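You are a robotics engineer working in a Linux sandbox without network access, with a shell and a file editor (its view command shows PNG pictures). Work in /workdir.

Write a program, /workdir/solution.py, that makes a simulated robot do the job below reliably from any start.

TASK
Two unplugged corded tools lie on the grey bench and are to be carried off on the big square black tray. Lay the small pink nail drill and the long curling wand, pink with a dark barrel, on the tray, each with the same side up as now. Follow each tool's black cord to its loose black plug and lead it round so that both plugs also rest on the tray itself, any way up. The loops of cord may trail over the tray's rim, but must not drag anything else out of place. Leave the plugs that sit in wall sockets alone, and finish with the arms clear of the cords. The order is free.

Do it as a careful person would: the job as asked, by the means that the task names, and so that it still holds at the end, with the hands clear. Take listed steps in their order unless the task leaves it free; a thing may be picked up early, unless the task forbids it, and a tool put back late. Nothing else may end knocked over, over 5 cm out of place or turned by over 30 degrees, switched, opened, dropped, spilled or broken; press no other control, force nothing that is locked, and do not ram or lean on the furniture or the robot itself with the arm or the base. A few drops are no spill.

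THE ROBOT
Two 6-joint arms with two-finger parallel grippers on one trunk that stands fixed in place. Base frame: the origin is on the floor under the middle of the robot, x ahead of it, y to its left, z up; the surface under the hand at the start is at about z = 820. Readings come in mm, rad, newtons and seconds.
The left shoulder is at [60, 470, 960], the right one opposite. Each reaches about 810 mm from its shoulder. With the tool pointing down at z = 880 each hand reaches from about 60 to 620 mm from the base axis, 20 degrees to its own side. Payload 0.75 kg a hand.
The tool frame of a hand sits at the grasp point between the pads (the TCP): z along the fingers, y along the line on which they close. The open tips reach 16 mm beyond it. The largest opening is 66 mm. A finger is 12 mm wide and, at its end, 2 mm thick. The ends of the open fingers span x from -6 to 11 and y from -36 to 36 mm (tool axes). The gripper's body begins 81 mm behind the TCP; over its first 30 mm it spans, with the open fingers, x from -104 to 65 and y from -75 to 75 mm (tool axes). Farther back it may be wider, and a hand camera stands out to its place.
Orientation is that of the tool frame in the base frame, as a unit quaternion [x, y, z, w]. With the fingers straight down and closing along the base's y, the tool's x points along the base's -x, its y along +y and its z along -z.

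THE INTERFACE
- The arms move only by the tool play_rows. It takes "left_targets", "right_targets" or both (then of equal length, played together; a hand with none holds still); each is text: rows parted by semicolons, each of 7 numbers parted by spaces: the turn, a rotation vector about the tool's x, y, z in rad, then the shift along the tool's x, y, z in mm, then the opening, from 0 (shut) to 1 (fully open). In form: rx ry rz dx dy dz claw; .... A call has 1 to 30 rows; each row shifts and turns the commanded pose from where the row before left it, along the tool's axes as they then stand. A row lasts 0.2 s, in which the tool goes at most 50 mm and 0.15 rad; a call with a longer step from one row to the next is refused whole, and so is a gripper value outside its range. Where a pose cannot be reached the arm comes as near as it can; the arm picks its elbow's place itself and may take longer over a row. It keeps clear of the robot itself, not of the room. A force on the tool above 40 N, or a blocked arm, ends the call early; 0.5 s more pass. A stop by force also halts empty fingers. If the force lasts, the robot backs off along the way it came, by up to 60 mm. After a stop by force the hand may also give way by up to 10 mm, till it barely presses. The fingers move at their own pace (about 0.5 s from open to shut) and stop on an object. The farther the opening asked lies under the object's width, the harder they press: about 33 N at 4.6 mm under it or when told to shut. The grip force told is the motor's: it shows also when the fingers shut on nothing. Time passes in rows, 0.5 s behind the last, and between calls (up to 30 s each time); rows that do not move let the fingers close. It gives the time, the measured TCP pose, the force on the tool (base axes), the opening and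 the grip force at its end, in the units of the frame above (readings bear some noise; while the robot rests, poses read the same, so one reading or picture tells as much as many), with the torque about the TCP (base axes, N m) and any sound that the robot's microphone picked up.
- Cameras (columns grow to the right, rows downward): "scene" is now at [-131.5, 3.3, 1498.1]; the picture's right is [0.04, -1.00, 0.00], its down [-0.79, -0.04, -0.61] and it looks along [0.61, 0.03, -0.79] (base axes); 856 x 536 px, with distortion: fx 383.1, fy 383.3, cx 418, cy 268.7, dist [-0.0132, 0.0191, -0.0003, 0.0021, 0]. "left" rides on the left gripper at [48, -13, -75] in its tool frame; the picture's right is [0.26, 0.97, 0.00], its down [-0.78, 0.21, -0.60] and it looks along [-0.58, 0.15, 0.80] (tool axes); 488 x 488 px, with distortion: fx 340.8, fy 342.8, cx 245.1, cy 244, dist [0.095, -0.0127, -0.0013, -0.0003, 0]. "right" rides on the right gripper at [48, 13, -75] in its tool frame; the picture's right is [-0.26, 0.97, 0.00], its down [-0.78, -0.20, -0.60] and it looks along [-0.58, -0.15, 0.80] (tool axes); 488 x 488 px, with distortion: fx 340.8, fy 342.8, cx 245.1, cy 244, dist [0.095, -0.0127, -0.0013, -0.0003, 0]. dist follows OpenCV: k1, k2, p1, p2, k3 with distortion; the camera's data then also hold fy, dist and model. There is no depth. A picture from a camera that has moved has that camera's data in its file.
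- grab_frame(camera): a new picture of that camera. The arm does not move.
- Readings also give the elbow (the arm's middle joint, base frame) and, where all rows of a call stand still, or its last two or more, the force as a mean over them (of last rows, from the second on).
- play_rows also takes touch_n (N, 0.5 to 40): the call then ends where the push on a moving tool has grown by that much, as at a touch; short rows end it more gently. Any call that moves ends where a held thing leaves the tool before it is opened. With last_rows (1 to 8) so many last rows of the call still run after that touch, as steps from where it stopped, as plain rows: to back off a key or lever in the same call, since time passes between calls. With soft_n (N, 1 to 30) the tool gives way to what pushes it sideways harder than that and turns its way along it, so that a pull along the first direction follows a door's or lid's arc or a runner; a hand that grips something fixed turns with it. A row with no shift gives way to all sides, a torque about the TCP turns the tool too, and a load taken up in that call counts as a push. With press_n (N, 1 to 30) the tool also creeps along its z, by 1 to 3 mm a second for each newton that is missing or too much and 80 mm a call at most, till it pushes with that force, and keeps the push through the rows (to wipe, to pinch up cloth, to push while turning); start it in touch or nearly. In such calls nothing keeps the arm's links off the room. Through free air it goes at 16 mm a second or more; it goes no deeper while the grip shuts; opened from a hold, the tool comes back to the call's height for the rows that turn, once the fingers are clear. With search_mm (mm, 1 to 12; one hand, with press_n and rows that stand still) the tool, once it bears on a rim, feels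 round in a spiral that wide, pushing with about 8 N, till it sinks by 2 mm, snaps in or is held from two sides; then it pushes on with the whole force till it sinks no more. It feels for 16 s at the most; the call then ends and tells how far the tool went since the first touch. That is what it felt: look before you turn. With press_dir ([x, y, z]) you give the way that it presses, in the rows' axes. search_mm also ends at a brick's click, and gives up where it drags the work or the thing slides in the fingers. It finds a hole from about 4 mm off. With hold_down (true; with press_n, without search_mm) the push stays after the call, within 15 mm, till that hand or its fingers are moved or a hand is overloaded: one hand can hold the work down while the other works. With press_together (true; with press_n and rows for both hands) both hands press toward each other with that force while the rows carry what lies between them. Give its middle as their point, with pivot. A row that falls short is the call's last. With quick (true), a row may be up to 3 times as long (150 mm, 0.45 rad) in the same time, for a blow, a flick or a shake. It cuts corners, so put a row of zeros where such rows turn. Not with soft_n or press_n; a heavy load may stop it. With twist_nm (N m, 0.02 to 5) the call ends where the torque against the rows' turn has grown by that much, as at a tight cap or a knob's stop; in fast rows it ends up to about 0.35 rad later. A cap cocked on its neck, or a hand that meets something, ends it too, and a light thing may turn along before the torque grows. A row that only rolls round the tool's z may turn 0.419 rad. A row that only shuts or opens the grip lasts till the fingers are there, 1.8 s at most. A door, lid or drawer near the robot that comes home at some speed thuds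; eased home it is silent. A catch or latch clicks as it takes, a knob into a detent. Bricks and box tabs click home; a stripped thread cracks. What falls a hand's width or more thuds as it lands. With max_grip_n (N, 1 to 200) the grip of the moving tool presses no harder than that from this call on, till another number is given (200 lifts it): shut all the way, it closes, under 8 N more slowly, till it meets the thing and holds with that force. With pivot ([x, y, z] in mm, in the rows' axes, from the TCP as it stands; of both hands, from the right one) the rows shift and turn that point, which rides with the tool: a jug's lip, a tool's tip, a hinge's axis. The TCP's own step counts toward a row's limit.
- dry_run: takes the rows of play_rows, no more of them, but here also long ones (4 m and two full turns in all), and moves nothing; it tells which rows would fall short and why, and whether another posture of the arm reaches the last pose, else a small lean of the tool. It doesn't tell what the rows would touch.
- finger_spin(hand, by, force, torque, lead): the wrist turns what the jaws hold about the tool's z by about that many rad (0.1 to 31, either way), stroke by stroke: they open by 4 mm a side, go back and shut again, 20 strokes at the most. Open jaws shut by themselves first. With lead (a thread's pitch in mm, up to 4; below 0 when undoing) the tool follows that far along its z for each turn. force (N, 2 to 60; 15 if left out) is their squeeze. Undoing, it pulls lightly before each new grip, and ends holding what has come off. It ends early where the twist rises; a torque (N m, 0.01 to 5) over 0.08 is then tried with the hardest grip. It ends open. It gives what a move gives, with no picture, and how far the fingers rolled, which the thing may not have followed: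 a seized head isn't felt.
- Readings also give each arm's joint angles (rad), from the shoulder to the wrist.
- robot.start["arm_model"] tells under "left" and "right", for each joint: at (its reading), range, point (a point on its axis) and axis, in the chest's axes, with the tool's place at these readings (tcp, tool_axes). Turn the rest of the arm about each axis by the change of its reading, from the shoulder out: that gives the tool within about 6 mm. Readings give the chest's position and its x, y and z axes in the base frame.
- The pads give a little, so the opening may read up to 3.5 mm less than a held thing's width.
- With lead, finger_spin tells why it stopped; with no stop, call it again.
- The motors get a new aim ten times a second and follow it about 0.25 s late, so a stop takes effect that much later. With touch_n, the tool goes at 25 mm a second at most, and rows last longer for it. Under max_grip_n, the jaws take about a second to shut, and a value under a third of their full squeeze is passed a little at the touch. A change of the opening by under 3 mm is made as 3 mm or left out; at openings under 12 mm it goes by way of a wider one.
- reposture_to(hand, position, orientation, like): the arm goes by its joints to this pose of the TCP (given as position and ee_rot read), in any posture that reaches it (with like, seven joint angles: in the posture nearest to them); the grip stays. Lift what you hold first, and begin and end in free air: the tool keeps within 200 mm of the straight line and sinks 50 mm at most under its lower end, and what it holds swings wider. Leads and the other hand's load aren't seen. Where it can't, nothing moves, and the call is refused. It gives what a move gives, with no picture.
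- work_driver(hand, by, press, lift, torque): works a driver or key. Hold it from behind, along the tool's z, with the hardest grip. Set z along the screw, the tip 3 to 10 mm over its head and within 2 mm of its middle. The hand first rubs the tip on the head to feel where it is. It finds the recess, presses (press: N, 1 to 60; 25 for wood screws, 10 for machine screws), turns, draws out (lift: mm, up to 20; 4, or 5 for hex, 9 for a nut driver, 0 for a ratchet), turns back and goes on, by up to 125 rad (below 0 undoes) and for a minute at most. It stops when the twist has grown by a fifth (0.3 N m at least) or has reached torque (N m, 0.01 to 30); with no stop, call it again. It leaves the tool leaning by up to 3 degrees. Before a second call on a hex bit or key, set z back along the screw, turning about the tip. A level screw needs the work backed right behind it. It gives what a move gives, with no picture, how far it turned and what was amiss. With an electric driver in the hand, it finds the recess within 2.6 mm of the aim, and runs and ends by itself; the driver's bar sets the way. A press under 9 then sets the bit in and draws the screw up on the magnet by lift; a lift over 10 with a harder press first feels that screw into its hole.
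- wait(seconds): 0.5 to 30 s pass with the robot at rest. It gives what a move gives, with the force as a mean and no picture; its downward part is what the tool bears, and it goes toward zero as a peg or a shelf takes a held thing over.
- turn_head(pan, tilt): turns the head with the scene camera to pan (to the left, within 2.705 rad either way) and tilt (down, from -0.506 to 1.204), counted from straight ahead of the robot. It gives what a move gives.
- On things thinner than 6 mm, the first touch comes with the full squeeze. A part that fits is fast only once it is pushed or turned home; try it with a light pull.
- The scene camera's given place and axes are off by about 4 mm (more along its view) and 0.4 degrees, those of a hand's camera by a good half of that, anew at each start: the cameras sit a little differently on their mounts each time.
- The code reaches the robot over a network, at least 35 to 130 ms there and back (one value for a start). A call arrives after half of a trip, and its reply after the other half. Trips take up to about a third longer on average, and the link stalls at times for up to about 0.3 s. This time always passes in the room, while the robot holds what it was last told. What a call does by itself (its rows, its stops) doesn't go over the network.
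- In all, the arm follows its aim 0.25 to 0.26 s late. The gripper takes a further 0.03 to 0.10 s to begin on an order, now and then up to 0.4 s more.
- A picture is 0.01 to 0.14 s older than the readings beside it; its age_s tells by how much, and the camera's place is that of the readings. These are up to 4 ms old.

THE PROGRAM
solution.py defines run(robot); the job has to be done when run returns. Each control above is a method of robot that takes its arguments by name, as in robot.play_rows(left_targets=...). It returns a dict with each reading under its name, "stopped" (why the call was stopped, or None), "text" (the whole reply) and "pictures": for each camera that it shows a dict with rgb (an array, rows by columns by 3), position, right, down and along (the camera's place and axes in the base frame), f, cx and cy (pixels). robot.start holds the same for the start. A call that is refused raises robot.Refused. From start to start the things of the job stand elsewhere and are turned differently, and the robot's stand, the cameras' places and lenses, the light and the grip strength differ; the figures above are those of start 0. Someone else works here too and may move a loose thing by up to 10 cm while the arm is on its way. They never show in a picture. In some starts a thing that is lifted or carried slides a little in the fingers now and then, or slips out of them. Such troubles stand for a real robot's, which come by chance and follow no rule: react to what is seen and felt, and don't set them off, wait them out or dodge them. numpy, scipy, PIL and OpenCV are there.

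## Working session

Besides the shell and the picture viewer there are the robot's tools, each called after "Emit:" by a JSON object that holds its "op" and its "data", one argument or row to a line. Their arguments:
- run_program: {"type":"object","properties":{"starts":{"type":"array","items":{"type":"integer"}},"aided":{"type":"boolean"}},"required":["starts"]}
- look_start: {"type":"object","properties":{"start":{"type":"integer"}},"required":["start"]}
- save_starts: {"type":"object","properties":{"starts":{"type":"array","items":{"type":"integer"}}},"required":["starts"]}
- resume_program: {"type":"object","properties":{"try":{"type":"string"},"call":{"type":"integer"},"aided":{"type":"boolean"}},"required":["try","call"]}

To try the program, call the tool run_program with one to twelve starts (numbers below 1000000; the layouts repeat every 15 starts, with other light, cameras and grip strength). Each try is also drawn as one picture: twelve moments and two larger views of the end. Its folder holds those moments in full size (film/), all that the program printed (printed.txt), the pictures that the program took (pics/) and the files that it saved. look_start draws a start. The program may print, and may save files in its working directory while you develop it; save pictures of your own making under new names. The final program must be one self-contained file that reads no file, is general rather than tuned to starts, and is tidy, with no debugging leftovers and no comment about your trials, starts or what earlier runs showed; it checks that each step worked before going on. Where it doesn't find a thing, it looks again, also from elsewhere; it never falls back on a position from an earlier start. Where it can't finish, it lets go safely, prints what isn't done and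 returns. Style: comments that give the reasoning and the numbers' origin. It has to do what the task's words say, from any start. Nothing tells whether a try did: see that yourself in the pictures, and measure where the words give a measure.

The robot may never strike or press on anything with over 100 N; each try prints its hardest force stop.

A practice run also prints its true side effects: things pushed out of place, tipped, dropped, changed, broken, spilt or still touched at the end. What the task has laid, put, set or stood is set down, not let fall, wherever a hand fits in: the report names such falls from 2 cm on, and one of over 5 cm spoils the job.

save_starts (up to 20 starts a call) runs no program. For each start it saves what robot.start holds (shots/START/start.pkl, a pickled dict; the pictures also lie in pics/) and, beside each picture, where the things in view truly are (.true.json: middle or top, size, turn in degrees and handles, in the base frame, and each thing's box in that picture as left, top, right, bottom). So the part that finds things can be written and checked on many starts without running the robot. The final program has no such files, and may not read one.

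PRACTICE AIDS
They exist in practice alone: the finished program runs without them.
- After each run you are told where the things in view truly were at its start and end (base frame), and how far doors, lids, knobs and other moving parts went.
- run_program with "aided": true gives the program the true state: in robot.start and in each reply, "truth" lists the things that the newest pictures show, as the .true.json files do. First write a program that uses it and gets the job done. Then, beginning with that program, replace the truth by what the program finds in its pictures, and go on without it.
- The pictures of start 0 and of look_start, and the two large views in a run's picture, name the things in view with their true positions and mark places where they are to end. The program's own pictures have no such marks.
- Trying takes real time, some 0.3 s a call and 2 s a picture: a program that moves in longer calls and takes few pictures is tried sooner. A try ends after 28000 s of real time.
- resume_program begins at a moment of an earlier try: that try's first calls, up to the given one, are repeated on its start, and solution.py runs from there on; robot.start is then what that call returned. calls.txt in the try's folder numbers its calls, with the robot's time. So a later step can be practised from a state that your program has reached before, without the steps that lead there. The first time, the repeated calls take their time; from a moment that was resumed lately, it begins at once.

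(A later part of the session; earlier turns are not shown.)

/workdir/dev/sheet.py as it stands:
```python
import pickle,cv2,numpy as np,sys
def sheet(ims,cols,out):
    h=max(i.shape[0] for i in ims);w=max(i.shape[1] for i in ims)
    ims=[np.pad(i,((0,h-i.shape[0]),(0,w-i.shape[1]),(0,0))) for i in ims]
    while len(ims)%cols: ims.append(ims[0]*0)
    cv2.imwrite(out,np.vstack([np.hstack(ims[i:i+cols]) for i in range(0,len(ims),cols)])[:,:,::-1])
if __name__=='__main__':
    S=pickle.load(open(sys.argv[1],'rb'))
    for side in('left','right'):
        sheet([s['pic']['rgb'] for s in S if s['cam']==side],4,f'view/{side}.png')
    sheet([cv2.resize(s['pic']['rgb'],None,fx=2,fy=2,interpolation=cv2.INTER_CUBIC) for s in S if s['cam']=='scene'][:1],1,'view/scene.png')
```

```bash
cd /workdir && cat dev/parts/70_bench.py dev/parts/75_plan.py dev/parts/99_dev.py
```

```text
# ---------------------------------------------------------------- the bench as one cord meets it

def discs_at(shape, positions, yaws):
    """A thing's footprint as discs (x, y, radius), for one pose or many."""
    return shape.discs @ turn_z(yaws).swapaxes(-1, -2) + (positions * (1, 1, 0))[..., None, :]


def gaps(first, second):
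    """For each of the first discs, the gap to the nearest of the second."""
    first, second = first[..., None, :], second[..., None, :, :]
    return (length(first[..., :2] - second[..., :2]) - first[..., 2] - second[..., 2]).min(-1)


def tray_margin(tray, shape, discs):
    """How far inside the rim a thing lies. A plug's sleeve may stand out over it."""
    discs = discs[..., :1, :] if shape is PLUG else discs
    return (TRAY_INNER - TRAY_HALF - outside(tray, TRAY_SIZE, discs) - discs[..., 2]).min(-1)


def as_discs(nodes):
    return nodes * (1, 1, 0) + (0, 0, CORD_RADIUS)


class Bench:
    """Maps of all but one tool and its plug: the ground on which its cord lies, what
    that cord may drag or catch on, and what the hand has to clear."""

    def __init__(self, survey, shape):
        view, self.survey = survey.view, survey
        self.height, self.drag, self.snag = np.zeros((3,) + GRID.shape[:2], np.float32)
        on_bench = (GRID[..., 0] > survey.front_edge + 20) & (np.abs(GRID[..., 1]) < 740)
        free = on_bench & ~grown(view.from_above(survey.big + survey.covered, TRACE_Z) > 0.5, 14)

        def region(image, radius):
            return opened((view.from_above(image, TRACE_Z) > 0.5) & free, radius)

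        # Drag is the cost of each mm that a cord slides on a thing: light ones go along.
        # Snag is the cost of each mm that it presses on into a thing's side.
        self.add(region(blur(view.blue, 1.5) < -0.04, 20), 1, drag=0.04)        # sheets of foil
        coloured = region(view.gaudy, 3)
        coloured |= region(view.pink, 3) & grown(coloured, 45)
        standing = region(view.light > 1.14, 10) | coloured & (GRID[..., 0] > 690)
        if survey.mixer is not None:
            standing &= outside(survey.mixer, MIXER_SIZE, GRID) > 30
        standing &= (GRID[..., 0] > 660) | (np.abs(GRID[..., 1]) > 560)         # not glare on the bench
        self.add(grown(standing, 10), 150, drag=0.01)
        self.add(grown(coloured & ~standing, 14), 18, drag=0.06, snag=0.06)     # hair clips
        if survey.scale is not None:
            self.add(outside(survey.scale, SCALE_SIZE, GRID) < 8, SCALE_SIZE[2], drag=0.003, snag=0.12)
        if survey.mixer is not None:
            self.add(outside(survey.mixer, MIXER_SIZE, GRID) < 8, MIXER_SIZE[2], drag=0.001, snag=0.02)
        rim = outside(survey.tray, TRAY_SIZE, GRID)
        self.add(rim < 6, TRAY_SIZE[2], snag=0.004)
        self.add(rim < -11, TRAY_FLOOR - BENCH_Z)

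        other = DRILL if shape is WAND else WAND
        self.others = np.vstack([discs_at(s, p.position, p.yaw)
                                 for s, p in ((other, survey.tools[other]), (PLUG, survey.plugs[other]))])
        self.other_cord = as_discs(survey.lines[other])
        self.add(np.any([grown(marked(self.others[self.others[:, 2] > r - 8]), r) for r in (12, 20, 28)], 0),
                 36, drag=0.01, snag=0.03)

        lying = blur(np.where(self.height < 100, self.height, 0), 5)
        self.ground = np.float32(np.dstack([BENCH_Z + lying, *np.gradient(lying, CELL)]))
        self.tall = self.height.copy()
        self.tall[MAP_X < 200] = 20                                 # the robot's base
        self.tall[MAP_X > 800] = 300                                # the row of bottles
        for side in (1, -1):
            self.tall[length((GRID - shoulder_of(side))[..., :2]) < 100] = 200
        if survey.mixer is not None:
            x, y, _ = np.moveaxis(survey.mixer.local(GRID), -1, 0)
            self.tall[(np.abs(y) < 55) & (x > -140)] = 500          # its head overhangs its foot
            self.add((np.abs(y) < 50) & (x > 50), 500, drag=0.02)
        self.room = distance_to((self.tall > 0) | ~on_bench)

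    def add(self, mask, height, drag=0.0, snag=0.0):
        self.height[mask], self.drag[mask], self.snag[mask] = height, drag, snag

    def cord_points(self, shape):
        """The traced cord as the model's nodes: on the ground, and rising to its two ends."""
        survey, view = self.survey, self.survey.view
        tool, plug, line = survey.tools[shape], survey.plugs[shape], survey.lines[shape].copy()
        line[[0, -1]] = view.at_height(np.array([tool.place(shape.anchor), plug.place(PLUG.anchor)]), TRACE_Z)
        points = resample(line, LINKS)[1:]
        if survey.scale is not None:
            # A cord that only skirts the scale lies beside or behind it, not on top.
            depth = -outside(survey.scale, SCALE_SIZE, points)
            if depth.max() < 25:
                points += unit((points - survey.scale.position) * (1, 1, 0)) * (depth + 18).clip(0)[:, None]
        z = self.ground[cell_of(points)][:, 0] + CORD_RADIUS
        z[-3:] = np.maximum(z[-3:], plug.position[2] - np.array([20, 10, 0]))
        z[0] = max(z[0], tool.position[2] - 6)
        return np.vstack([view.at_height(points, z), plug.position])

    def rubbing(self, before, after):
        """The cost of one step of the cords' motion."""
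        cells = cell_of(after)
        top, moved = BENCH_Z + self.height[cells], np.maximum(length((after - before)[..., :2]) - 0.5, 0)
        return (moved * (self.drag[cells] * ramp(after[..., 2] - top, 22, 6)
                         + self.snag[cells] * ramp(before[..., 2] - top, -1, -10))).max(-1)

    def bumping(self, points, clearance):
        """The cost of these points of a hand or its load coming near what stands about."""
        room = points[..., 2] - BENCH_Z - self.tall[cell_of(points)]
        return 6 * ramp(room.reshape(len(points), -1).min(1), clearance, clearance - 25)
# ---------------------------------------------------------------- planning
# Costs are rough risks: about 1 for any move at all, 10 for a sure failure.

# A move is a row of numbers: which end of the cord (0 tool, 1 plug) and which arm; whether
# the hand is turned by half a turn, and whether the thing goes the long way round; the
# fingers' lean along the thing, and across it at the start and at the goal; the goal; the
# heights over the start, midway and over the goal; the midway point's shift and extra turn.
(END, SIDE, FLIP, LONG_WAY, PITCH, ROLL, GOAL_ROLL, GOAL_X, GOAL_Y, GOAL_YAW,
 LIFT, VIA_Z, DESCENT, VIA_X, VIA_Y, VIA_YAW) = range(16)
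MUTATION = np.array([[0, 0, 0, 0, .05, .02, .02, 5, 5, .05, 20, 25, 10, 25, 25, .15],
                     [0, 0, 0, 0, .08, .04, .06, 12, 12, .25, 35, 40, 25, 40, 40, .3]])
CLEARANCE = 62.0    # lifts a thing's underside over the tallest of the others, 45 mm
HOVER = 100.0       # from this far back along its fingers the hand looks at a thing
BASE_EDGE = 200.0   # a loop that comes nearer than this touches the robot's base


def hand_paths(tray, shape, positions, yaws, moves, spacing=None, count=None):
    """The TCP's positions and axes along each move of things that lie at these poses."""
    m = moves.T
    spin = wrap(m[GOAL_YAW] - yaws)
    spin = spin - 2 * np.pi * np.sign(spin) * m[LONG_WAY]
    goal = np.stack([m[GOAL_X], m[GOAL_Y], np.zeros_like(spin)], -1)
    # A thing that is held rolled lands on one foot, some 20 mm from its middle.
    goal[:, 2] = (np.where(outside(tray, TRAY_SIZE, goal) < 0, TRAY_FLOOR, BENCH_Z) + shape.rest
                  + 20 * np.abs(m[GOAL_ROLL]))
    start, goal = positions + turn_z(yaws) @ shape.grasp, goal + turn_z(yaws + spin) @ shape.grasp
    ends = np.stack([np.c_[start, yaws, m[ROLL]], np.c_[goal, yaws + spin, m[GOAL_ROLL]]], 1)
    corners = np.array([[1, 0], [1, 0], [0.5, 0.5], [0, 1], [0, 1]]) @ ends
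    corners[:, 1:4, 2] += moves[:, [LIFT, VIA_Z, DESCENT]]
    corners[:, 2, [0, 1, 3]] += moves[:, [VIA_X, VIA_Y, VIA_YAW]]
    legs = np.diff(corners, axis=1)
    spans = length(legs * (1, 1, 1, 110, 110)) + 1e-6
    count = count or int(spans.sum(1).max() / spacing) + 2
    run = np.outer(spans.sum(1), np.linspace(0, 1, count))[..., None] - (np.cumsum(spans, 1) - spans)[:, None]
    path = corners[:, :1] + np.clip(run / spans[:, None], 0, 1) @ legs
    held = turn(np.outer(m[PITCH], (0, 1, 0))) @ turn_z(np.pi * m[FLIP]) @ DOWN
    axes = turn_z(path[..., 3]) @ turn(path[..., 4:] * (1, 0, 0)) @ held[:, None]
    return path[..., :3], within_reach(m[SIDE][:, None], path[..., :3], axes)


class Futures(Cords):
    """Cords, each with the poses of its two ends and the moves that led there."""

    FIELDS = Cords.FIELDS + ("places", "yaws", "moves", "cost")

    def __init__(self, shape, poses, points):
        super().__init__(shape, poses[0], points)
        self.places = np.array([[pose.position for pose in poses]])
        self.yaws = np.array([[pose.yaw for pose in poses]])
        self.moves, self.cost = np.zeros((1, 0, 16)), np.zeros(1)

    def feelers(self):
        """Points every half link along the cords; the last is at the plug's underside."""
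        nodes = self.nodes()
        points = np.repeat(nodes, 2, 1)[:, :-1]
        points[:, 1::2] = (nodes[:, 1:] + nodes[:, :-1]) / 2
        points[:, -1, 2] -= self.radii[-1] - CORD_RADIUS
        return points


class Planner:
    """Searches for up to three moves that bring one tool and its plug onto the tray."""

    def __init__(self, survey, shape, first_rest, wand=None):
        """`wand` is where the wand is going to lie, if the drill goes first."""
        self.shapes, self.tray, self.wand = (shape, PLUG), survey.tray, wand
        self.bench, self.front_edge = Bench(survey, shape), survey.front_edge
        self.rng = np.random.default_rng(0)
        self.goes_first = not all(survey.on_tray(DRILL if shape is WAND else WAND))
        self.done = np.array(survey.on_tray(shape))
        poses = survey.tools[shape], survey.plugs[shape]
        self.now = now = Futures(shape, poses, self.bench.cord_points(shape))
        first = first_rest.setdefault(shape, now.rest)
        now.rest = np.float32(turn(MEMORY * turn_between(now.rest, first)) @ now.rest)
        for _ in range(3):
            now.settle(self.bench.ground, pull=np.float32(30))
        now.stuck = now.nodes()[..., :2]

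    def random_moves(self, end, count, staging):
        """Moves onto the tray or, for staging, to some other place on the bench."""
        rng, moves = self.rng, np.zeros((count, 16))
        shape, m = self.shapes[end], moves.T

        def sometimes(share, values):
            return values * (rng.random(values.shape[-1]) < share)

        m[END], m[SIDE], m[FLIP] = end, rng.choice([-1, 1], count), rng.choice(2, count)
        m[LONG_WAY], m[GOAL_YAW] = rng.random(count) < 0.12, rng.uniform(-np.pi, np.pi, count)
        m[PITCH] = rng.normal(0, 0.3 - 0.1 * end, count)
        for column in (ROLL, GOAL_ROLL):
            m[column] = sometimes(0.3, rng.uniform(-0.26, 0.26, count))
        m[[LIFT, VIA_Z]] = CLEARANCE + sometimes(0.4 + 0.4 * end, rng.uniform(0, 160 + 140 * end, (2, count)))
        m[DESCENT] = CLEARANCE + sometimes(0.4, rng.random(count) * (m[VIA_Z] - CLEARANCE))
        m[[VIA_X, VIA_Y, VIA_YAW]] = sometimes(0.6, rng.normal(0, (80, 80, 0.4), (count, 3)).T)
        goals = self.tray.place(rng.uniform(-110, 110, (count, 3)))
        if staging:
            goals = (self.now.places[0, end] * 2 + self.tray.position) / 3 + rng.normal(0, 120, (count, 3))
        elif shape is WAND:     # it only fits along a diagonal; its middle is 80 mm up its axis
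            m[GOAL_YAW] = self.tray.yaw + (rng.choice(4, count) + 0.5) * np.pi / 2 + rng.normal(0, 0.08, count)
            goals = (self.tray.position - along(m[GOAL_YAW]) * rng.normal(80, 10, (count, 1))
                     + rng.normal(0, 7, (count, 3)))
        moves[:, [GOAL_X, GOAL_Y]] = goals[:, :2]
        return moves

    def goal_cost(self, futures, end, moves):
        """Is there room for the thing, and for the fingers beside it, where it is to go?"""
        shape, goals, yaws = self.shapes[end], moves[:, [GOAL_X, GOAL_Y, END]] * (1, 1, 0), moves[:, GOAL_YAW]
        discs = discs_at(shape, goals, yaws)
        margin = tray_margin(self.tray, shape, discs)
        cost = np.where(margin > 0, 5 * ramp(margin, 18 + 14 * end, 0) ** 2, np.inf)
        free = ((self.bench.room[cell_of(discs)] - discs[..., 2]).min(-1) > 12)
        cost[free] = 0.0
        fingers = [shape.grasp * (1, 0, 0) + (0, side * (shape.size[1] / 2 + 6), 9) for side in (-1, 1)]
        bulk = np.hstack([discs, fingers @ turn_z(yaws).swapaxes(1, 2) + goals[:, None]])
        partner = discs_at(self.shapes[1 - end], futures.places[:, 1 - end], futures.yaws[:, 1 - end])
        room = np.minimum(gaps(bulk, partner), gaps(bulk, self.bench.others)).min(1)
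        if self.wand is not None:
            room = np.minimum(room, gaps(bulk, discs_at(WAND, self.wand.position, self.wand.yaw)).min(1) - 6)
        on_cord = ramp(gaps(discs, self.bench.other_cord).min(1), 12, -4)
        return cost + np.where(room > -4, 5 * ramp(room, 20, -4) ** 2, np.inf) + 2.5 * on_cord

    def hand_cost(self, futures, end, moves, count):
        """Can the arm make the move, with a sound grasp and without touching anything?"""
        shape, yaws = self.shapes[end], futures.yaws[:, end]
        positions, axes = hand_paths(self.tray, shape, futures.places[:, end], yaws, moves, count=count)
        turned = axes @ axes[:, :1].swapaxes(-1, -2)
        lean, roll = np.arccos(-axes[:, [0, -1], 2, 2].clip(-1, 1)), np.abs(axes[:, [0, -1], 2, 1])
        dip = np.abs((turned[:, -1, 2] * along(yaws)).sum(-1))
        cost = strain(moves[:, SIDE, None], positions, axes) + (0.8 * lean ** 2 + 8 * ramp(lean, 0.7, 1.0)).sum(1)
        # A tool has to land nearly level, or it tips over; a plug may land any way up.
        limits = {DRILL: (0.26, 0.1), WAND: (0.2, 0.04), PLUG: (0.6, 0.6)}[shape]
        cost += ((roll / limits[0]) ** 2).sum(1) * 0.7 + (dip / limits[1]) ** 2
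        if count == 2:
            return cost
        hovers = positions[:, [0, -1]] - HOVER * axes[..., 2][:, [0, -1]]
        hands = (np.hstack([positions, hovers])[:, :, None]
                 + HAND_POINTS @ np.hstack([axes, axes[:, [0, -1]]]).swapaxes(-1, -2))
        underside = (shape.discs * (1, 1, 0) - shape.rest * UP - shape.grasp) @ turn_z(yaws).swapaxes(1, 2)
        load = positions[:, :, None] + underside[:, None] @ turned.swapaxes(-1, -2)
        aloft = positions[..., 2] > positions[:, [0, -1], 2].max(1, keepdims=True) + CLEARANCE - 8
        cost += self.bench.bumping(hands, 10) + self.bench.bumping(load + ~aloft[..., None, None] * 1e3 * UP, 18)
        # Should it slip, it had better fall a short way, and onto the bare bench.
        height = positions[..., 2].max(1) - positions[:, 0, 2] - CLEARANCE
        return (cost + (0.002 if end else 0.008) * height
                + 3 * ramp(positions[..., 0] - self.front_edge, 70, 0).mean(1)
                + 30 * self.bench.drag[cell_of(positions)].mean(1)
                + 0.0005 * length(np.diff(positions, axis=1)).sum(1))

    def advance(self, futures, end, moves):
        """Play these moves on the model, in place, and add what they cost."""
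        shape, bench, f = self.shapes[end], self.bench, futures
        f.cost = f.cost + 1 + self.goal_cost(f, end, moves) + self.hand_cost(f, end, moves, 14)
        f.moves = np.hstack([f.moves, moves[:, None]])
        positions, axes = hand_paths(self.tray, shape, f.places[:, end], f.yaws[:, end], moves, count=32)
        turned = axes @ axes[:, :1].swapaxes(-1, -2)
        point, frame = (f.nodes()[:, -1], f.frames[:, -1]) if end else (f.root, f.root_axes)
        points = np.float32(positions + (turned @ (point - positions[:, 0])[:, None, :, None])[..., 0])
        frames = np.float32(turned @ frame[:, None])
        tool, before, plug_before = discs_at(self.shapes[0], f.places[:, 0], f.yaws[:, 0]), f.feelers(), f.nodes()[:, -1]
        for k in range(1, 32):
            if not end:
                f.root, f.root_axes = points[:, k], frames[:, k]
            f.settle(bench.ground, (points[:, k], frames[:, k]) if end else None)
            after = f.feelers()
            f.cost += bench.rubbing(before, after)
            if end:     # the cord must not sweep its own tool along
                low = ramp(after[:, 4::2, 2] - BENCH_Z, 45, 25) * (gaps(as_discs(after[:, 4::2]), tool[:, ::2]) < 8)
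                f.cost += 0.02 * (low * length(after - before)[:, 4::2]).max(1)
            f.cost += 0.1 * ramp(after[..., 0].min(1), BASE_EDGE, BASE_EDGE - 100) * (k > 16)
            f.cost += 0.2 * ramp(length(f.moments()[:, 1:]).max(1), 9e4, 2e5) + ramp(f.tension[:, 8], 900, 3000)
            before = after
        # Measured: from a moment of about 50 000 on, the cord turns a tool that is let go.
        moments = f.moments()
        f.cost += 2 * ramp(np.abs(moments[:, 0, 2]) / (1.4 if self.shapes[0] is WAND else 1), 2e4, 7e4) ** 2
        f.cost += 2 * ramp(length(moments[:, -1]), 2e4, 1e5) * end
        for _ in range(3):
            f.settle(bench.ground)
        f.cost += bench.rubbing(before, f.feelers())
        if not end:
            f.places[:, 0, :2], f.yaws[:, 0] = moves[:, [GOAL_X, GOAL_Y]], moves[:, GOAL_YAW]
            f.cost += ramp(length(f.nodes()[:, -1] - plug_before), 15, 120)
        f.places[:, 1, :2] += (f.nodes()[:, -1] - plug_before)[:, :2]
        f.yaws[:, 1] = heading(f.frames[:, -1, :, 0])
        f.cost += self.resting_cost(f)
        return f

    def resting_cost(self, futures):
        """What is amiss with the way in which cord and plug lie after a move."""
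        feelers, plug = futures.feelers(), futures.places[:, 1]
        tool = discs_at(self.shapes[0], futures.places[:, 0], futures.yaws[:, 0])
        cord = as_discs(feelers)
        return (1.0 * ramp(gaps(cord[:, 4:], tool).min(1), 10, -5)
                + 1.5 * ramp(length((feelers[:, :-6] - plug[:, None])[..., :2]).min(1), 50, 25)
                + (2.0 if self.goes_first else 0.7) * ramp(gaps(cord, self.bench.others).min(1), 25, 0)
                + 0.5 * ramp(gaps(cord, self.bench.other_cord).min(1), 25, 5)
                + 4.0 * ramp(plug[:, 0] - min(self.front_edge + 30, self.now.places[0, 1, 0] - 5), 0, -25))

    def final_cost(self, futures):
        """What is amiss if this is how the pair is left."""
        nodes = futures.nodes()
        nearest = nodes[..., 0].min(1) - BASE_EDGE
        cost = 4 * ramp(nearest, 75, 0) ** 2 + 3 * ramp(nearest, 0, -100)
        cost += ramp(nodes[..., 2].max(1) - BENCH_Z, 80, 200)       # a high arch may yet fall over
        inside = ramp(outside(self.tray, TRAY_SIZE, nodes), 10, -20)
        cost += 0.05 * inside.sum(1)
        if self.goes_first:     # the wand parts the tray: its own plug goes right, the drill left
            origin, yaw = ((self.wand.position[None], np.array([self.wand.yaw])) if self.wand is not None
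                           else (futures.places[:, 0], futures.yaws[:, 0]))
            left = along(yaw + np.pi / 2) * np.sign(np.cos(yaw))[:, None]
            offset = ((nodes - origin[:, None]) * left[:, None]).sum(-1)
            trespass = inside * (ramp(offset, 10, 50) if self.shapes[0] is WAND else ramp(offset, 50, 10))
            cost += 0.35 * trespass.sum(1) + 2 * trespass[:, -1]
        return cost

    def missing(self, futures):
        """For each future and each end of the cord, how surely it is not yet on the tray."""
        off = np.stack([ramp(tray_margin(self.tray, shape, discs_at(shape, futures.places[:, end],
                                                                    futures.yaws[:, end])), 6, -12)
                        for end, shape in enumerate(self.shapes)], 1)
        moved = (futures.moves[..., END, None] == (0, 1)).any(1)
        unchanged = length(futures.places - self.now.places) < 8
        return np.where(moved, off, np.where(self.done, off * ~unchanged, 1.0))

    def total(self, futures):
        return np.nan_to_num(futures.cost + self.final_cost(futures) + 8 * self.missing(futures).sum(1),
                             nan=1e6, posinf=1e6)

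    def branch(self, parents, end, staging, count):
        """So many futures one move on, sifted by the cheap tests first; or None."""
        moves = self.random_moves(end, 120 * count, staging)
        index = self.rng.integers(len(parents.cost), size=len(moves))
        cost = 0.6 * self.rng.gumbel(size=len(moves))       # keeps the choice varied
        tests = ((self.goal_cost, 30), (lambda *a: self.hand_cost(*a, 2), 4), (lambda *a: self.hand_cost(*a, 14), 1))
        for test, keep in tests:
            cost = cost + test(SimpleNamespace(places=parents.places[index], yaws=parents.yaws[index]), end, moves)
            best = np.argsort(cost)[:min(keep * count, (cost < 20).sum())]
            cost, moves, index = cost[best], moves[best], index[best]
            if not len(best):
                return None
        return self.advance(parents.take(index), end, moves)

    def replay(self, plans):
        """Play whole plans, all with the same order of ends, each on a slightly different cord."""
        futures = self.now.take(np.zeros(len(plans), int))
        futures.stiffness *= np.float32(self.rng.lognormal(0, 0.3, len(plans)))
        futures.rest = np.float32(turn(self.rng.normal(0, 0.04, (len(plans), LINKS, 3))) @ futures.rest)
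        for moves in plans.swapaxes(0, 1):
            self.advance(futures, int(moves[0, END]), moves)
        return futures

    def polish(self, plans):
        """Vary good plans, and return (cost, plan) of the one that fares best on average."""
        for _ in range(2):
            varied = plans[self.rng.integers(len(plans), size=60)]
            varied += self.rng.normal(size=varied.shape) * MUTATION[plans[0, :, END].astype(int)] * (
                self.rng.random(varied.shape) < 0.5)
            varied[..., LIFT:DESCENT + 1] = np.maximum(varied[..., LIFT:DESCENT + 1], CLEARANCE)
            plans = np.vstack([plans, varied])
            plans = plans[np.argsort(self.total(self.replay(plans)))[:8]]
        costs = self.total(self.replay(np.repeat(plans, 6, 0))).reshape(-1, 6).mean(1)
        return costs.min(), plans[costs.argmin()]

    def search(self):
        """(cost, moves) of the best plan found; no moves if the pair is best left as it is."""
        found, level = [], [self.now]
        bound = self.total(self.now)[0]
        for _ in range(3):
            children = []
            for parents in level:
                order = parents.moves[0, :, END].tolist()
                lacking = self.missing(parents).min(0) > 0.9
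                for end, staging in ((0, False), (1, False), (0, True), (1, True)):
                    left = lacking[1 - end] + int(staging)
                    if (len(order) + 1 + left > 3 or parents.cost.min() + 1.4 * (1 + left) > bound
                            or staging and (end in order or not lacking[end])):
                        continue
                    futures = self.branch(parents, end, staging, 130 if lacking[end] and not staging else 70)
                    if futures is None:
                        continue
                    if not left:
                        totals = self.total(futures)
                        found.append((totals.min(), futures.moves[np.argsort(totals)[:8]]))
                        bound = min(bound, totals.min())
                    promise = futures.cost + 0.3 * self.final_cost(futures) + 2 * self.missing(futures).sum(1)
                    children.append(futures.take(np.argsort(promise)[:12]))
            level = sorted(children, key=lambda f: (self.missing(f).min(0) > 0.9).sum())
        found.sort(key=lambda entry: entry[0])
        note("found", [(round(float(c), 1), p[0, :, END].astype(int).tolist()) for c, p in found])  #DEV
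        results = [self.polish(plans) for cost, plans in found[:2] if cost < bound + 1]
        return min(results + [(self.total(self.now)[0], [])], key=lambda entry: entry[0])
#DEV-BEGIN
LOG = []
def note(*a):
    np.set_printoptions(precision=2, suppress=True, linewidth=200)
    LOG.append(' '.join('%.2f' % x if isinstance(x, (float, np.floating)) else str(x) for x in a))
    if SAVE: open('log.txt', 'a').write(LOG[-1] + '\n')
SAVE = False
#DEV-END
```

```bash
cd /workdir && cat dev/base0.py dev/exp3.py dev/data.py dev/draw.py dev/t4.py dev/t5.py
```

```text
import numpy as np, time, pickle, cv2
from scipy.spatial.transform import Rotation as Rot
DOWN=np.diag([-1.,1.,-1.])
def rz(a): return Rot.from_rotvec([0,0,a]).as_matrix()
def wrap(a): return (a+np.pi)%(2*np.pi)-np.pi
def unit(v): return np.asarray(v,float)/np.linalg.norm(v)
def tool_rot(yaw,lean=(0,0)):
    # lean: horizontal vector, direction in which the fingers point, length = angle
    return Rot.from_rotvec([lean[1],-lean[0],0]).as_matrix()@rz(yaw)@DOWN
def yaw_lean(R):
    z=R[:,2];h=np.hypot(z[0],z[1])
    lean=z[:2]/max(h,1e-9)*np.arctan2(h,-z[2])
    F=Rot.from_rotvec([-lean[1],lean[0],0]).as_matrix()@R@DOWN
    return np.arctan2(F[1,0],F[0,0]),lean
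class Arm:
    def __init__(s,robot,side):
        s.robot,s.side=robot,side
        s.note(robot.start); s.p,s.R=s.mp.copy(),s.mR.copy(); s.claw=1.
        s.sh=np.array([60,470 if side=='left' else -470,960.])
    def note(s,r):
        s.r=r;s.mp=np.array(r[s.side+'_position']);s.mR=Rot.from_quat(r[s.side+'_ee_rot']).as_matrix()
        s.F=np.array(r[s.side+'_force']);s.w=r[s.side+'_grip_width'];s.q=np.array(r[s.side+'_joint angles'])
        return r
    def heading(s,p): return np.arctan2(p[1]-s.sh[1],p[0]-s.sh[0])
    def rows(s,p,R,step=40,turn=.14):
        y0,l0=yaw_lean(s.R);y1,l1=yaw_lean(R)
        y0=s.heading(s.p)+wrap(y0-s.heading(s.p));y1=s.heading(p)+wrap(y1-s.heading(p))
        n=int(max(1,np.ceil(np.linalg.norm(p-s.p)/step),np.ceil((abs(y1-y0)+np.linalg.norm(l1-l0))/turn)))
        out=[];p0=s.p.copy()
        for k in range(1,n+1):
            t=k/n;pk=p0+t*(p-p0);Rk=tool_rot(y0+t*(y1-y0),l0+t*(l1-l0))
            out.append(' '.join('%.5f'%v for v in [*Rot.from_matrix(s.R.T@Rk).as_rotvec(),*(s.R.T@(pk-s.p)),s.claw]))
            s.p,s.R=pk,Rk
        return out
    def play(s,rows,**k):
        for i in range(0,len(rows),30):
            r=s.note(s.robot.play_rows(**{s.side+'_targets':';'.join(rows[i:i+30])},**k))
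            if r['stopped']:
                print('STOP',s.side,r['stopped']); s.p,s.R=s.mp.copy(),s.mR.copy(); break
        return r
    def move(s,p,R=None,step=40,**k):
        return s.play(s.rows(np.array(p,float),s.R if R is None else R,step),**k)
    def grip(s,c,**k):
        s.claw=c; return s.play(['0 0 0 0 0 0 %.3f'%c]*2,**k)
    def log(s,n):
        print(n,s.side,'t',s.r['time_s'],'cmd',s.p.round(1),'err',(s.mp-s.p).round(1),'rot',np.degrees(Rot.from_matrix(s.mR@s.R.T).as_rotvec()).round(1),'F',s.F,'w',s.w,'q',s.q.round(2))
    def lean_for(s,p,reach=550):
        d=unit(np.r_[(p-s.sh)[:2]])
        for a in np.radians(np.arange(0,60,2.5)):
            if np.linalg.norm(p-200*tool_rot(0,d*a)[:,2]-s.sh)<reach: break
        return d*a
SHOTS=[]
def shot(robot,cam,tag,arm=None):
    r=robot.grab_frame(camera=cam)
    SHOTS.append(dict(tag=tag,cam=cam,pic=r['pictures'][cam],truth=r.get('truth'),arm=None if arm is None else (arm.mp,arm.mR,arm.q,arm.w)))
    pickle.dump(SHOTS,open('shots.pkl','wb'))
    return r
def things(r):
    t=r['truth']
    if isinstance(t,dict): t=t['things']
    return {x['name']:x for x in t}
def dirv(a): return np.array([np.cos(a),np.sin(a),0.])
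def posture(arm,p,R):
    w=p-200*R[:,2]-arm.sh;d=np.linalg.norm(w)
    if d>600: return d,0,0,0
    h=np.arctan2(w[1],w[0]);el=np.arcsin(w[2]/d)-np.arccos((d*d+300**2-306**2)/(2*d*300))
    f=dirv(h)*np.cos(el)+[0,0,np.sin(el)];side=dirv(h+np.pi/2)
    ax=np.cross(f,R[:,2]);bend=np.arctan2(np.linalg.norm(ax),f@R[:,2]);ax=unit(ax)
    return d,np.arctan2(np.cross(side,ax)@f,side@ax),bend,np.arctan2(np.cross(ax,R[:,1])@R[:,2],ax@R[:,1])
def strain(arm,p,R):
    d,a,b,c=posture(arm,p,R)
    if d>572 or d<230 or abs(a)>1.3 or not .35<b<2.1 or abs(c)>2.8: return 1e6
    return max(0,d-540)/30+.1*c*c
def pose_of(T,n):
    t=T[n];c=np.array(t['centre']);y=np.radians(t['yaw'])
    if n=='nail drill': return c,y
    return c,y-np.pi/2
GR={'nail drill':(-20,841),'curling wand':(-42,847)}
def plan_tool(arm,n,c,y,goals):
    best=(1e9,)
    off,z=GR[n]
    g=np.r_[(c+off*dirv(y))[:2],z]
    for gc,gy,cost in goals:
        p=np.r_[(gc+off*dirv(gy))[:2],z+3]
        for flip in(0,np.pi):
            for pitch in np.radians(np.arange(-30,31,7.5)):
                R0=tool_rot(y+flip,pitch*dirv(y)[:2])
                s0=strain(arm,g,R0)+strain(arm,g-80*R0[:,2],R0)
                for roll in np.radians([-15,-10,-5,0,5,10,15]):
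                    R1=Rot.from_rotvec(roll*dirv(gy)).as_matrix()@rz(gy-y)@R0
                    turn=arm.heading(p)+wrap(gy+flip-arm.heading(p))-arm.heading(g)-wrap(y+flip-arm.heading(g))
                    s=s0+strain(arm,p,R1)+strain(arm,p+[0,0,50],R1)+cost+2*abs(pitch)+6*abs(roll)+abs(turn)
                    if s<best[0]: best=(s,g,R0,p,R1,gc,gy,np.degrees([pitch,roll,turn]))
    print(n,best[0],best[5:])
    return best[1:7]
def run(robot):
    L,R=Arm(robot,'left'),Arm(robot,'right')
    robot.turn_head(pan=0,tilt=0.88)
    def park(a):
        a.move(np.r_[(a.p-100*a.R[:,2])[:2]-20*dirv(a.heading(a.p))[:2],max(a.p[2],960)]) if a.p[2]<1000 else 0
        a.move([320,a.sh[1],1120],DOWN)
    park(L);park(R)
    T=things(shot(robot,'scene','park'))
    def transfer(a,n,g,R0,p,R1,lift):
        h=g-80*R0[:,2]
        a.move(h+[0,0,40],R0);a.move(h,R0);shot(robot,a.side,'hover '+n,a)
        a.move(g-35*R0[:,2],R0,step=20);e=a.mp-a.p;shot(robot,a.side,'close '+n,a)
        a.move(g-e,R0,step=15);a.log('at')
        a.grip(0);a.log('grip')
        a.move(g+[0,0,lift],R0,step=20);a.log('lift');shot(robot,a.side,'held '+n,a)
        a.move(p+[0,0,lift],R1,step=25);a.move(p+[0,0,25],R1,step=20);e=a.mp-a.p;shot(robot,a.side,'over '+n,a);shot(robot,'scene','over '+n,a)
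        a.move(p-e,R1,step=10);a.log('down')
        a.grip(.85);a.move(p-80*R1[:,2],R1,step=20);a.grip(1);shot(robot,a.side,'left '+n,a)
        park(a);T.update(things(shot(robot,'scene','after '+n)));print(T[n])
    tc=np.array(T['serving tray']['centre']);ty=np.radians((T['serving tray']['yaw']+45)%90-45)
    W=plan_tool(R,'curling wand',*pose_of(T,'curling wand'),[(tc,ty+np.pi/4,0),(tc,ty+3*np.pi/4,0)])
    wy=W[5];v=dirv(wy+np.pi/2);v=v*np.sign(v[1])
    def plug(a,n,spot,out,lift):
        c,y=pose_of(T,n);g=np.r_[c[:2],852];p=np.r_[spot[:2],855]
        best=(1e9,)
        for flip in(0,np.pi):
            R0=tool_rot(y+flip,a.lean_for(g+[0,0,lift],565))
            for turn in np.radians(np.arange(-150,151,15)):
                R1=tool_rot(y+flip+turn,a.lean_for(p+[0,0,lift],565))
                t=a.heading(p)+wrap(y+flip+turn-a.heading(p))-a.heading(g)-wrap(y+flip-a.heading(g))
                s=strain(a,g,R0)+strain(a,p,R1)+.5*abs(t)+.4*wrap(y+turn-ty-out)**2
                if s<best[0]: best=(s,R0,R1,t)
        print(n,best[0],np.degrees(best[3]))
        transfer(a,n,g,best[1],p,best[2],lift)
    plug(L,'nail drill plug',tc+135*v,np.pi/2,250)
    transfer(R,'curling wand',*W[:4],75)
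    n='nail drill'
    goals=[(tc+70*v-12*dirv(y),y,0) for y in(wy,wy+np.pi)]
    transfer(L,n,*plan_tool(L,n,*pose_of(T,n),goals)[:4],90)
    plug(R,'curling wand plug',tc-100*v,-np.pi/2,120)
    pickle.dump(things(robot.start),open('t0.pkl','wb'))
def print(*a):
    open('log.txt','a').write(' '.join(map(str,a))+'\n')
import pickle,glob,numpy as np,os,sys,types
def load_sol():
    src=''.join(open(f).read()+'\n\n' for f in sorted(glob.glob('/workdir/dev/parts/*.py')))
    open('/workdir/dev/sol.py','w').write(src.rstrip()+'\n')
    import sol; return sol
def shots(pat='runs/00[345]_*'):
    for d in sorted(glob.glob('/workdir/'+pat),key=lambda d:(int(d.split('start')[-1])%15,d)):
        if os.path.exists(d+'/shots.pkl'): yield d.split('/')[-1],pickle.load(open(d+'/shots.pkl','rb'))
def tr(s): return {t['name']:t for t in s['truth']}
import cv2,numpy as np
def px(m,P): return np.stack([(m.MAP_Y[-1]-P[...,1])/2,(m.MAP_X[-1]-P[...,0])/2],-1).round().astype(np.int32)
def top(m,v):
    im=np.dstack([v.from_above(v.lens['rgb'][...,k],m.TRACE_Z) for k in range(3)])[::-1,::-1]
    return (255*(im/255)**.6).astype('u1').copy()
def dots(m,v,im,P,col,r=2):
    for p in px(m,v.at_height(P,m.TRACE_Z)): cv2.circle(im,tuple(map(int,p)),r,col,-1)
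def line(m,v,im,P,col,t=1): cv2.polylines(im,[px(m,v.at_height(P,m.TRACE_Z))],False,col,t,cv2.LINE_AA)
def hull(m,v,im,P,col): cv2.polylines(im,[cv2.convexHull(px(m,v.at_height(P,m.TRACE_Z)))],True,col,1)
def survey(m,sv):
    v=sv.view;im=top(m,v)
    for sh,col in((m.DRILL,(255,0,0)),(m.WAND,(0,200,0))):
        dots(m,v,im,sv.lines[sh],col)
        for P in m.parts_of(m.PLUG,sv.plugs[sh])+m.parts_of(sh,sv.tools[sh]): hull(m,v,im,P,col)
    return im
def crop(im,txt,f=1):
    im=im[30:400,60:700].copy();cv2.putText(im,txt,(5,22),0,.65,(255,0,0),2)
    return cv2.resize(im,None,fx=f,fy=f,interpolation=cv2.INTER_AREA)
def plan(m,sv,P,plan,im):
    f=P.now.take([0]);v=sv.view
    for k,mv in enumerate(plan):
        e=int(mv[0]);col=(255,0,0) if k==len(plan)-1 else (0,120,255) if k==0 else (0,200,0)
        p,_=m.hand_paths(sv.tray,P.shapes[e],f.places[:,e],f.yaws[:,e],mv[None],count=20);dots(m,v,im,p[0]*(1,1,0)+(0,0,828),col,2)
        P.advance(f,e,mv[None]);line(m,v,im,np.vstack([f.root,f.nodes()[0]]),col,2)
        for Q in m.parts_of(P.shapes[e],m.Pose(f.places[0,e],f.yaws[0,e])): hull(m,v,im,Q,(255,255,0))
    return f
import os;os.environ['OMP_NUM_THREADS']=os.environ['OPENBLAS_NUM_THREADS']='1'
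from data import *
import time,cv2
from sheet import sheet
from multiprocessing import Pool
m=load_sol();cv2.setNumThreads(1)
def true_pose(t):
    n=t['name'];c=np.array(t['centre']);y=np.radians(t['yaw'])
    if 'plug' in n: return m.PLUG,m.Pose(c+[0,0,8.5*np.cos(np.radians(t['tilt']))],y+np.pi/2)
    if 'drill' in n: return m.DRILL,m.Pose(c-8.5*m.along(y),y)
    return m.WAND,m.Pose(c-80*m.along(y-np.pi/2)+[0,0,4],y-np.pi/2)
def job(a):
    d,s,grey=a;n=s['tag'].split(' ',1)[1];sh,tp=true_pose(tr(s)[n]);rng=np.random.default_rng(len(d)+int(tp.position[0]))
    v=m.View(s['pic'],np.zeros((1,3)),grey);t=time.time()
    ex=m.Pose(np.r_[tp.position[:2]+rng.normal(0,9,2),820+sh.rest+4*('left' in s['tag'])],tp.yaw+rng.normal(0,.6 if sh is m.PLUG else .04))
    p,q=m.plug_close_up(v,ex,16) if sh is m.PLUG else m.tool_close_up(v,sh,ex)
    im=(255*(s['pic']['rgb']/255)**.7).astype('u1')
    for P in m.parts_of(sh,p): cv2.polylines(im,[cv2.convexHull(v.project(P).round().astype('i4'))],True,(0,255,0),1)
    e=np.r_[tp.local(p.position),np.degrees(m.wrap(p.yaw-tp.yaw)),q,time.time()-t]
    if sh is m.PLUG: im=im[:230,130:360]
    im=cv2.resize(im,(170,170),interpolation=cv2.INTER_AREA);cv2.putText(im,d[9:]+' %.2f'%q,(2,12),0,.45,(255,0,0),1);cv2.putText(im,'%.0f %.0f %.0f %.0f'%tuple(e[:4]),(2,165),0,.45,(255,0,0),1)
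    return sh.name,s['tag'].split()[0],e,im
if __name__=='__main__':
  J=[]
  for d,S in shots('runs/00[45]_*'):
    g={}
    for c in('left','right'):
        px=np.vstack([s['pic']['rgb'][:150:6,::6].reshape(-1,3) for s in S if s['cam']==c and s['tag'].startswith('hover')]).astype('f4');g[c]=np.median(px[px[:,1]>.6*np.percentile(px[:,1],80)],0)
    for s in S:
        if s['cam']!='scene' and s['tag'].split()[0] in('hover','left') and s['tag'].split(' ',1)[1] in tr(s) and not(d[9:] in('3','10','14') and 'wand plug' in s['tag']): J.append((d,s,g[s['cam']]))
  R=Pool(2).map(job,J);np.set_printoptions(precision=2,suppress=True)
  for n in('plug','nail drill','curling wand'):
    for k in('hover','left'):
        E=np.array([r[2] for r in R if r[:2]==(n,k)]);print(n,k,np.median(E,0),np.percentile(abs(E),85,0),abs(E).max(0),E[:,4].min())
  sheet([r[3] for r in R if r[0]=='plug'],11,'../view/a.png');sheet([r[3] for r in R if r[0]!='plug'],11,'../view/b.png')
import os;os.environ['OMP_NUM_THREADS']=os.environ['OPENBLAS_NUM_THREADS']='1'
from data import *
import time,cv2,draw
from sheet import sheet
from multiprocessing import Pool
m=load_sol();cv2.setNumThreads(1)
def job(a):
    d,s=a;sv=m.Survey(s['pic']);m.LOG.clear();im=draw.top(m,sv.view);txt=d[9:];wand=None
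    for sh in(m.WAND,m.DRILL):
        t=time.time();P=m.Planner(sv,sh,{},wand);c,plan=P.search()
        txt+=' | %.1f %s %s %.0fs'%(c,' '.join('%s%s%d'%('TP'[int(v[0])],'RL'[int(v[1]>0)],max(v[10:13])) for v in plan),m.LOG[-1][6:50],time.time()-t)
        f=draw.plan(m,sv,P,plan,im)
        wand=m.Pose(f.places[0,0],f.yaws[0,0])
    print(txt,flush=True);return draw.crop(im,d[9:],.75)
J=[(d,S[0]) for d,S in shots('runs/00[45]_*') if len(sys.argv)<2 or d[9:] in sys.argv[1:]]
sheet(Pool(2).map(job,J,1),4,'../view/a.png')
```

View /workdir/start0/pics/000_scene.png

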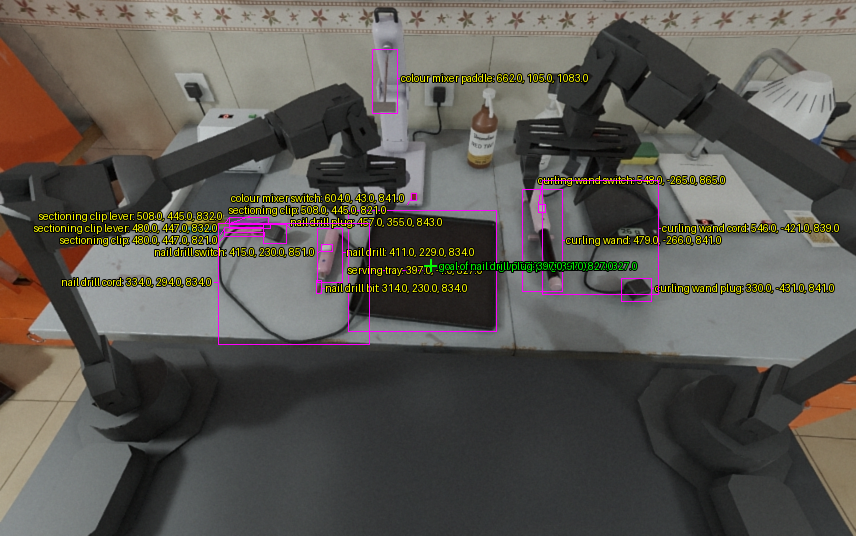

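```bash
cd /workdir/dev && time python t4.py; cat ../runs/005_start7/log.txt | cut -c1-220 | head -40; cat ../runs/005_start7/calls.txt | head -20 | cut -c1-200
```

```text
plug hover [-1.17 -1.59 -3.19  0.33  0.88  0.71] [5.77 6.64 6.97 4.32 0.92 0.79] [12.86 12.5  12.   23.02  0.93  0.92] 0.6133843154108336
plug left [-2.38 -2.31  0.07  0.2   0.67  0.73] [ 8.3  11.97  5.36 71.07  0.77  0.76] [ 18.13  16.41  11.07 153.81   0.87   0.88] 0.38397974350601455
nail drill hover [-0.54 -2.31  1.    0.07  0.84  0.03] [9.49 5.84 2.45 3.48 0.89 0.05] [15.66  9.34  6.    5.97  0.9   0.06] 0.7686577211297605
nail drill left [-0.31 -0.19 -2.5   0.57  0.85  0.04] [14.77  5.38  7.85  3.51  0.88  0.05] [15.61  6.99 10.    5.31  0.9   0.08] 0.7846251551452622
curling wand hover [ 0.4   3.3   3.   -0.09  0.78  0.08] [8.25 7.93 5.95 2.63 0.86 0.1 ] [16.78  8.26 16.    7.26  0.88  0.16] 0.7110754877425707
curling wand left [-1.45  2.57  0.    0.11  0.82  0.08] [10.66  6.8   3.    2.42  0.86  0.13] [22.87 12.65  5.5   2.93  0.88  0.13] 0.7372556310720535
curling wand 3.6565652003563933 (array([399., 112., 827.]), np.float64(0.9424777960769379), array([30.,  0., 92.]))
nail drill plug 1.1757837522024446 59.99999999999999
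at left t 11.6 cmd [543.5 421.1 848.4] err [ 0.6 -1.3  4.4] rot [-0.6 -0.2  0.2] F [3.1 0.8 6.4] w 66.0 q [ 0.1   0.48  0.    1.62  0.01  0.87 -0.2 ]
grip left t 12.8 cmd [543.5 421.1 848.4] err [ 0.5 -1.1  3.7] rot [-0.7 -0.4  0.1] F [-3.1  1.   5.8] w 35.2 q [ 0.1   0.48  0.    1.62  0.01  0.87 -0.2 ]
lift left t 16.0 cmd [ 543.  421. 1102.] err [-1.2  0.3 -1.6] rot [-0.6  0.3 -0.1] F [-19.2   0.9 -12.2] w 35.2 q [ 0.09  0.36  0.    0.96  0.01  1.66 -0.2 ]
down left t 24.1 cmd [288.4 194.1 849.3] err [ 1.5 -3.7  7.2] rot [-0.7 -0.7 -0.3] F [ 1.3 -3.5 15.3] w 35.2 q [0.88 0.21 0.   2.02 0.   0.89 1.63]
{'name': 'nail drill plug', 'centre': [288.0, 185.0, 845.0], 'size': [36.0, 40.0, 43.0], 'yaw': 141.0, 'tilt': 5, 'foot_top_z': [822.0, 869.0]}
at right t 38.5 cmd [ 327.8 -259.7  840.7] err [2.2 4.7 6.8] rot [ 1.3 -0.2  0.2] F [0.2 1.7 6.5] w 66.0 q [ 0.96  0.23  0.    2.15 -0.68  0.89  2.1 ]
grip right t 39.9 cmd [ 327.8 -259.7  840.7] err [2.5 3.5 5.3] rot [ 1.2 -0.5  0.1] F [-3.7 -3.2  6.5] w 34.1 q [ 0.96  0.23  0.    2.16 -0.69  0.89  2.11]
lift right t 41.5 cmd [ 326.9 -256.1  922. ] err [ -2.5  -2.6 -12.4] rot [-0.9  1.4 -0.3] F [  1.6   0.1 -14.3] w 34.1 q [ 0.97  0.09  0.    2.08 -0.58  1.11  1.93]
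down right t 48.2 cmd [372.8  78.5 845.7] err [ 4.4  0.3 10.3] rot [ 0.5 -0.3 -0.1] F [1.7 1.3 6.8] w 33.7 q [ 1.07  0.77  0.    1.16 -0.1   0.68  0.19]
{'name': 'curling wand', 'centre': [400.0, 101.0, 850.0], 'size': [60.0, 300.0, 42.0], 'yaw': 143.0, 'tilt': 9, 'foot_top_z': [823.0, 876.0]}
nail drill 1.2969892756692776 (array([349.42223342, 162.85317159, 827.        ]), np.float64(4.084070449666731), array([ 0.,  0., 38.]))
at left t 62.0 cmd [413.  393.5 837.8] err [ 1.8 -2.9  4.3] rot [-0.9 -0.5  0.1] F [ 1.9 -0.3  5.9] w 66.0 q [0.21 0.25 0.   2.02 0.02 0.86 0.48]
grip left t 63.4 cmd [413.  393.5 837.8] err [ 1.9 -3.   3.7] rot [-0.8 -0.6  0.1] F [-1.9  1.   3. ] w 27.5 q [0.21 0.25 0.   2.02 0.02 0.85 0.48]
lift left t 65.0 cmd [413.2 393.5 931. ] err [ -3.8  -2.  -13.8] rot [-0.5  1.9 -0.1] F [  1.2  -0.2 -11.2] w 27.5 q [0.21 0.12 0.   1.91 0.02 1.14 0.48]
down left t 70.3 cmd [358.7 180.1 840. ] err [ 4.6 -2.9 11.3] rot [-0.8 -0.9  0.6] F [ 4.1 -1.3 17.6] w 27.5 q [0.77 0.38 0.   1.77 0.   0.97 1.72]
{'name': 'nail drill', 'centre': [351.0, 160.0, 848.0], 'size': [147.0, 40.0, 28.0], 'yaw': -126.0, 'tilt': 9, 'foot_top_z': [823.0, 872.0]}
curling wand plug 1.3094459981328375 -75.00000000000001
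at right t 85.0 cmd [ 374.7 -438.8  847.2] err [2.9 3.9 4.5] rot [ 1.  -0.4 -0. ] F [1.9 1.3 7.5] w 65.6 q [ 0.1   0.12  0.    2.18  0.02  0.83 -0.84]
grip right t 86.2 cmd [ 374.7 -438.8  847.2] err [2.6 3.8 3.5] rot [ 1.  -0.4 -0. ] F [-0.6  0.5  4.7] w 35.6 q [ 0.1   0.12  0.    2.18  0.02  0.83 -0.84]
lift right t 88.2 cmd [ 375. -437.  972.] err [ -0.3   1.7 -12.1] rot [0.9 2.1 0.4] F [  1.9   0.9 -10.1] w 35.6 q [ 0.1  -0.06  0.    1.98  0.02  1.25 -0.84]
down right t 96.3 cmd [477.6  54.4 846.8] err [ 2.9 -0.6  7.9] rot [ 0.3  0.1 -0.3] F [3.1 1.1 5.1] w 35.6 q [0.89 0.83 0.   1.15 0.   0.42 1.28]
{'name': 'curling wand plug', 'centre': [482.0, 38.0, 842.0], 'size': [36.0, 40.0, 43.0], 'yaw': 50.0, 'tilt': 70, 'foot_top_z': [818.0, 866.0]}
1 1.1 s turn_head
2 3.5 s play_rows
3 6.1 s play_rows
4 6.2 s grab_frame
5 8.2 s play_rows
6 9.0 s play_rows
7 9.1 s grab_frame
8 10.3 s play_rows
9 10.4 s grab_frame
10 11.6 s play_rows
11 12.8 s play_rows
12 16.0 s play_rows
13 16.1 s grab_frame
14 19.5 s play_rows
15 22.5 s play_rows
16 22.6 s grab_frame
17 22.7 s grab_frame
18 24.1 s play_rows
19 25.9 s play_rows
20 27.5 s play_rows
real	0m24.469s
user	0m43.353s
sys	0m1.771s
```

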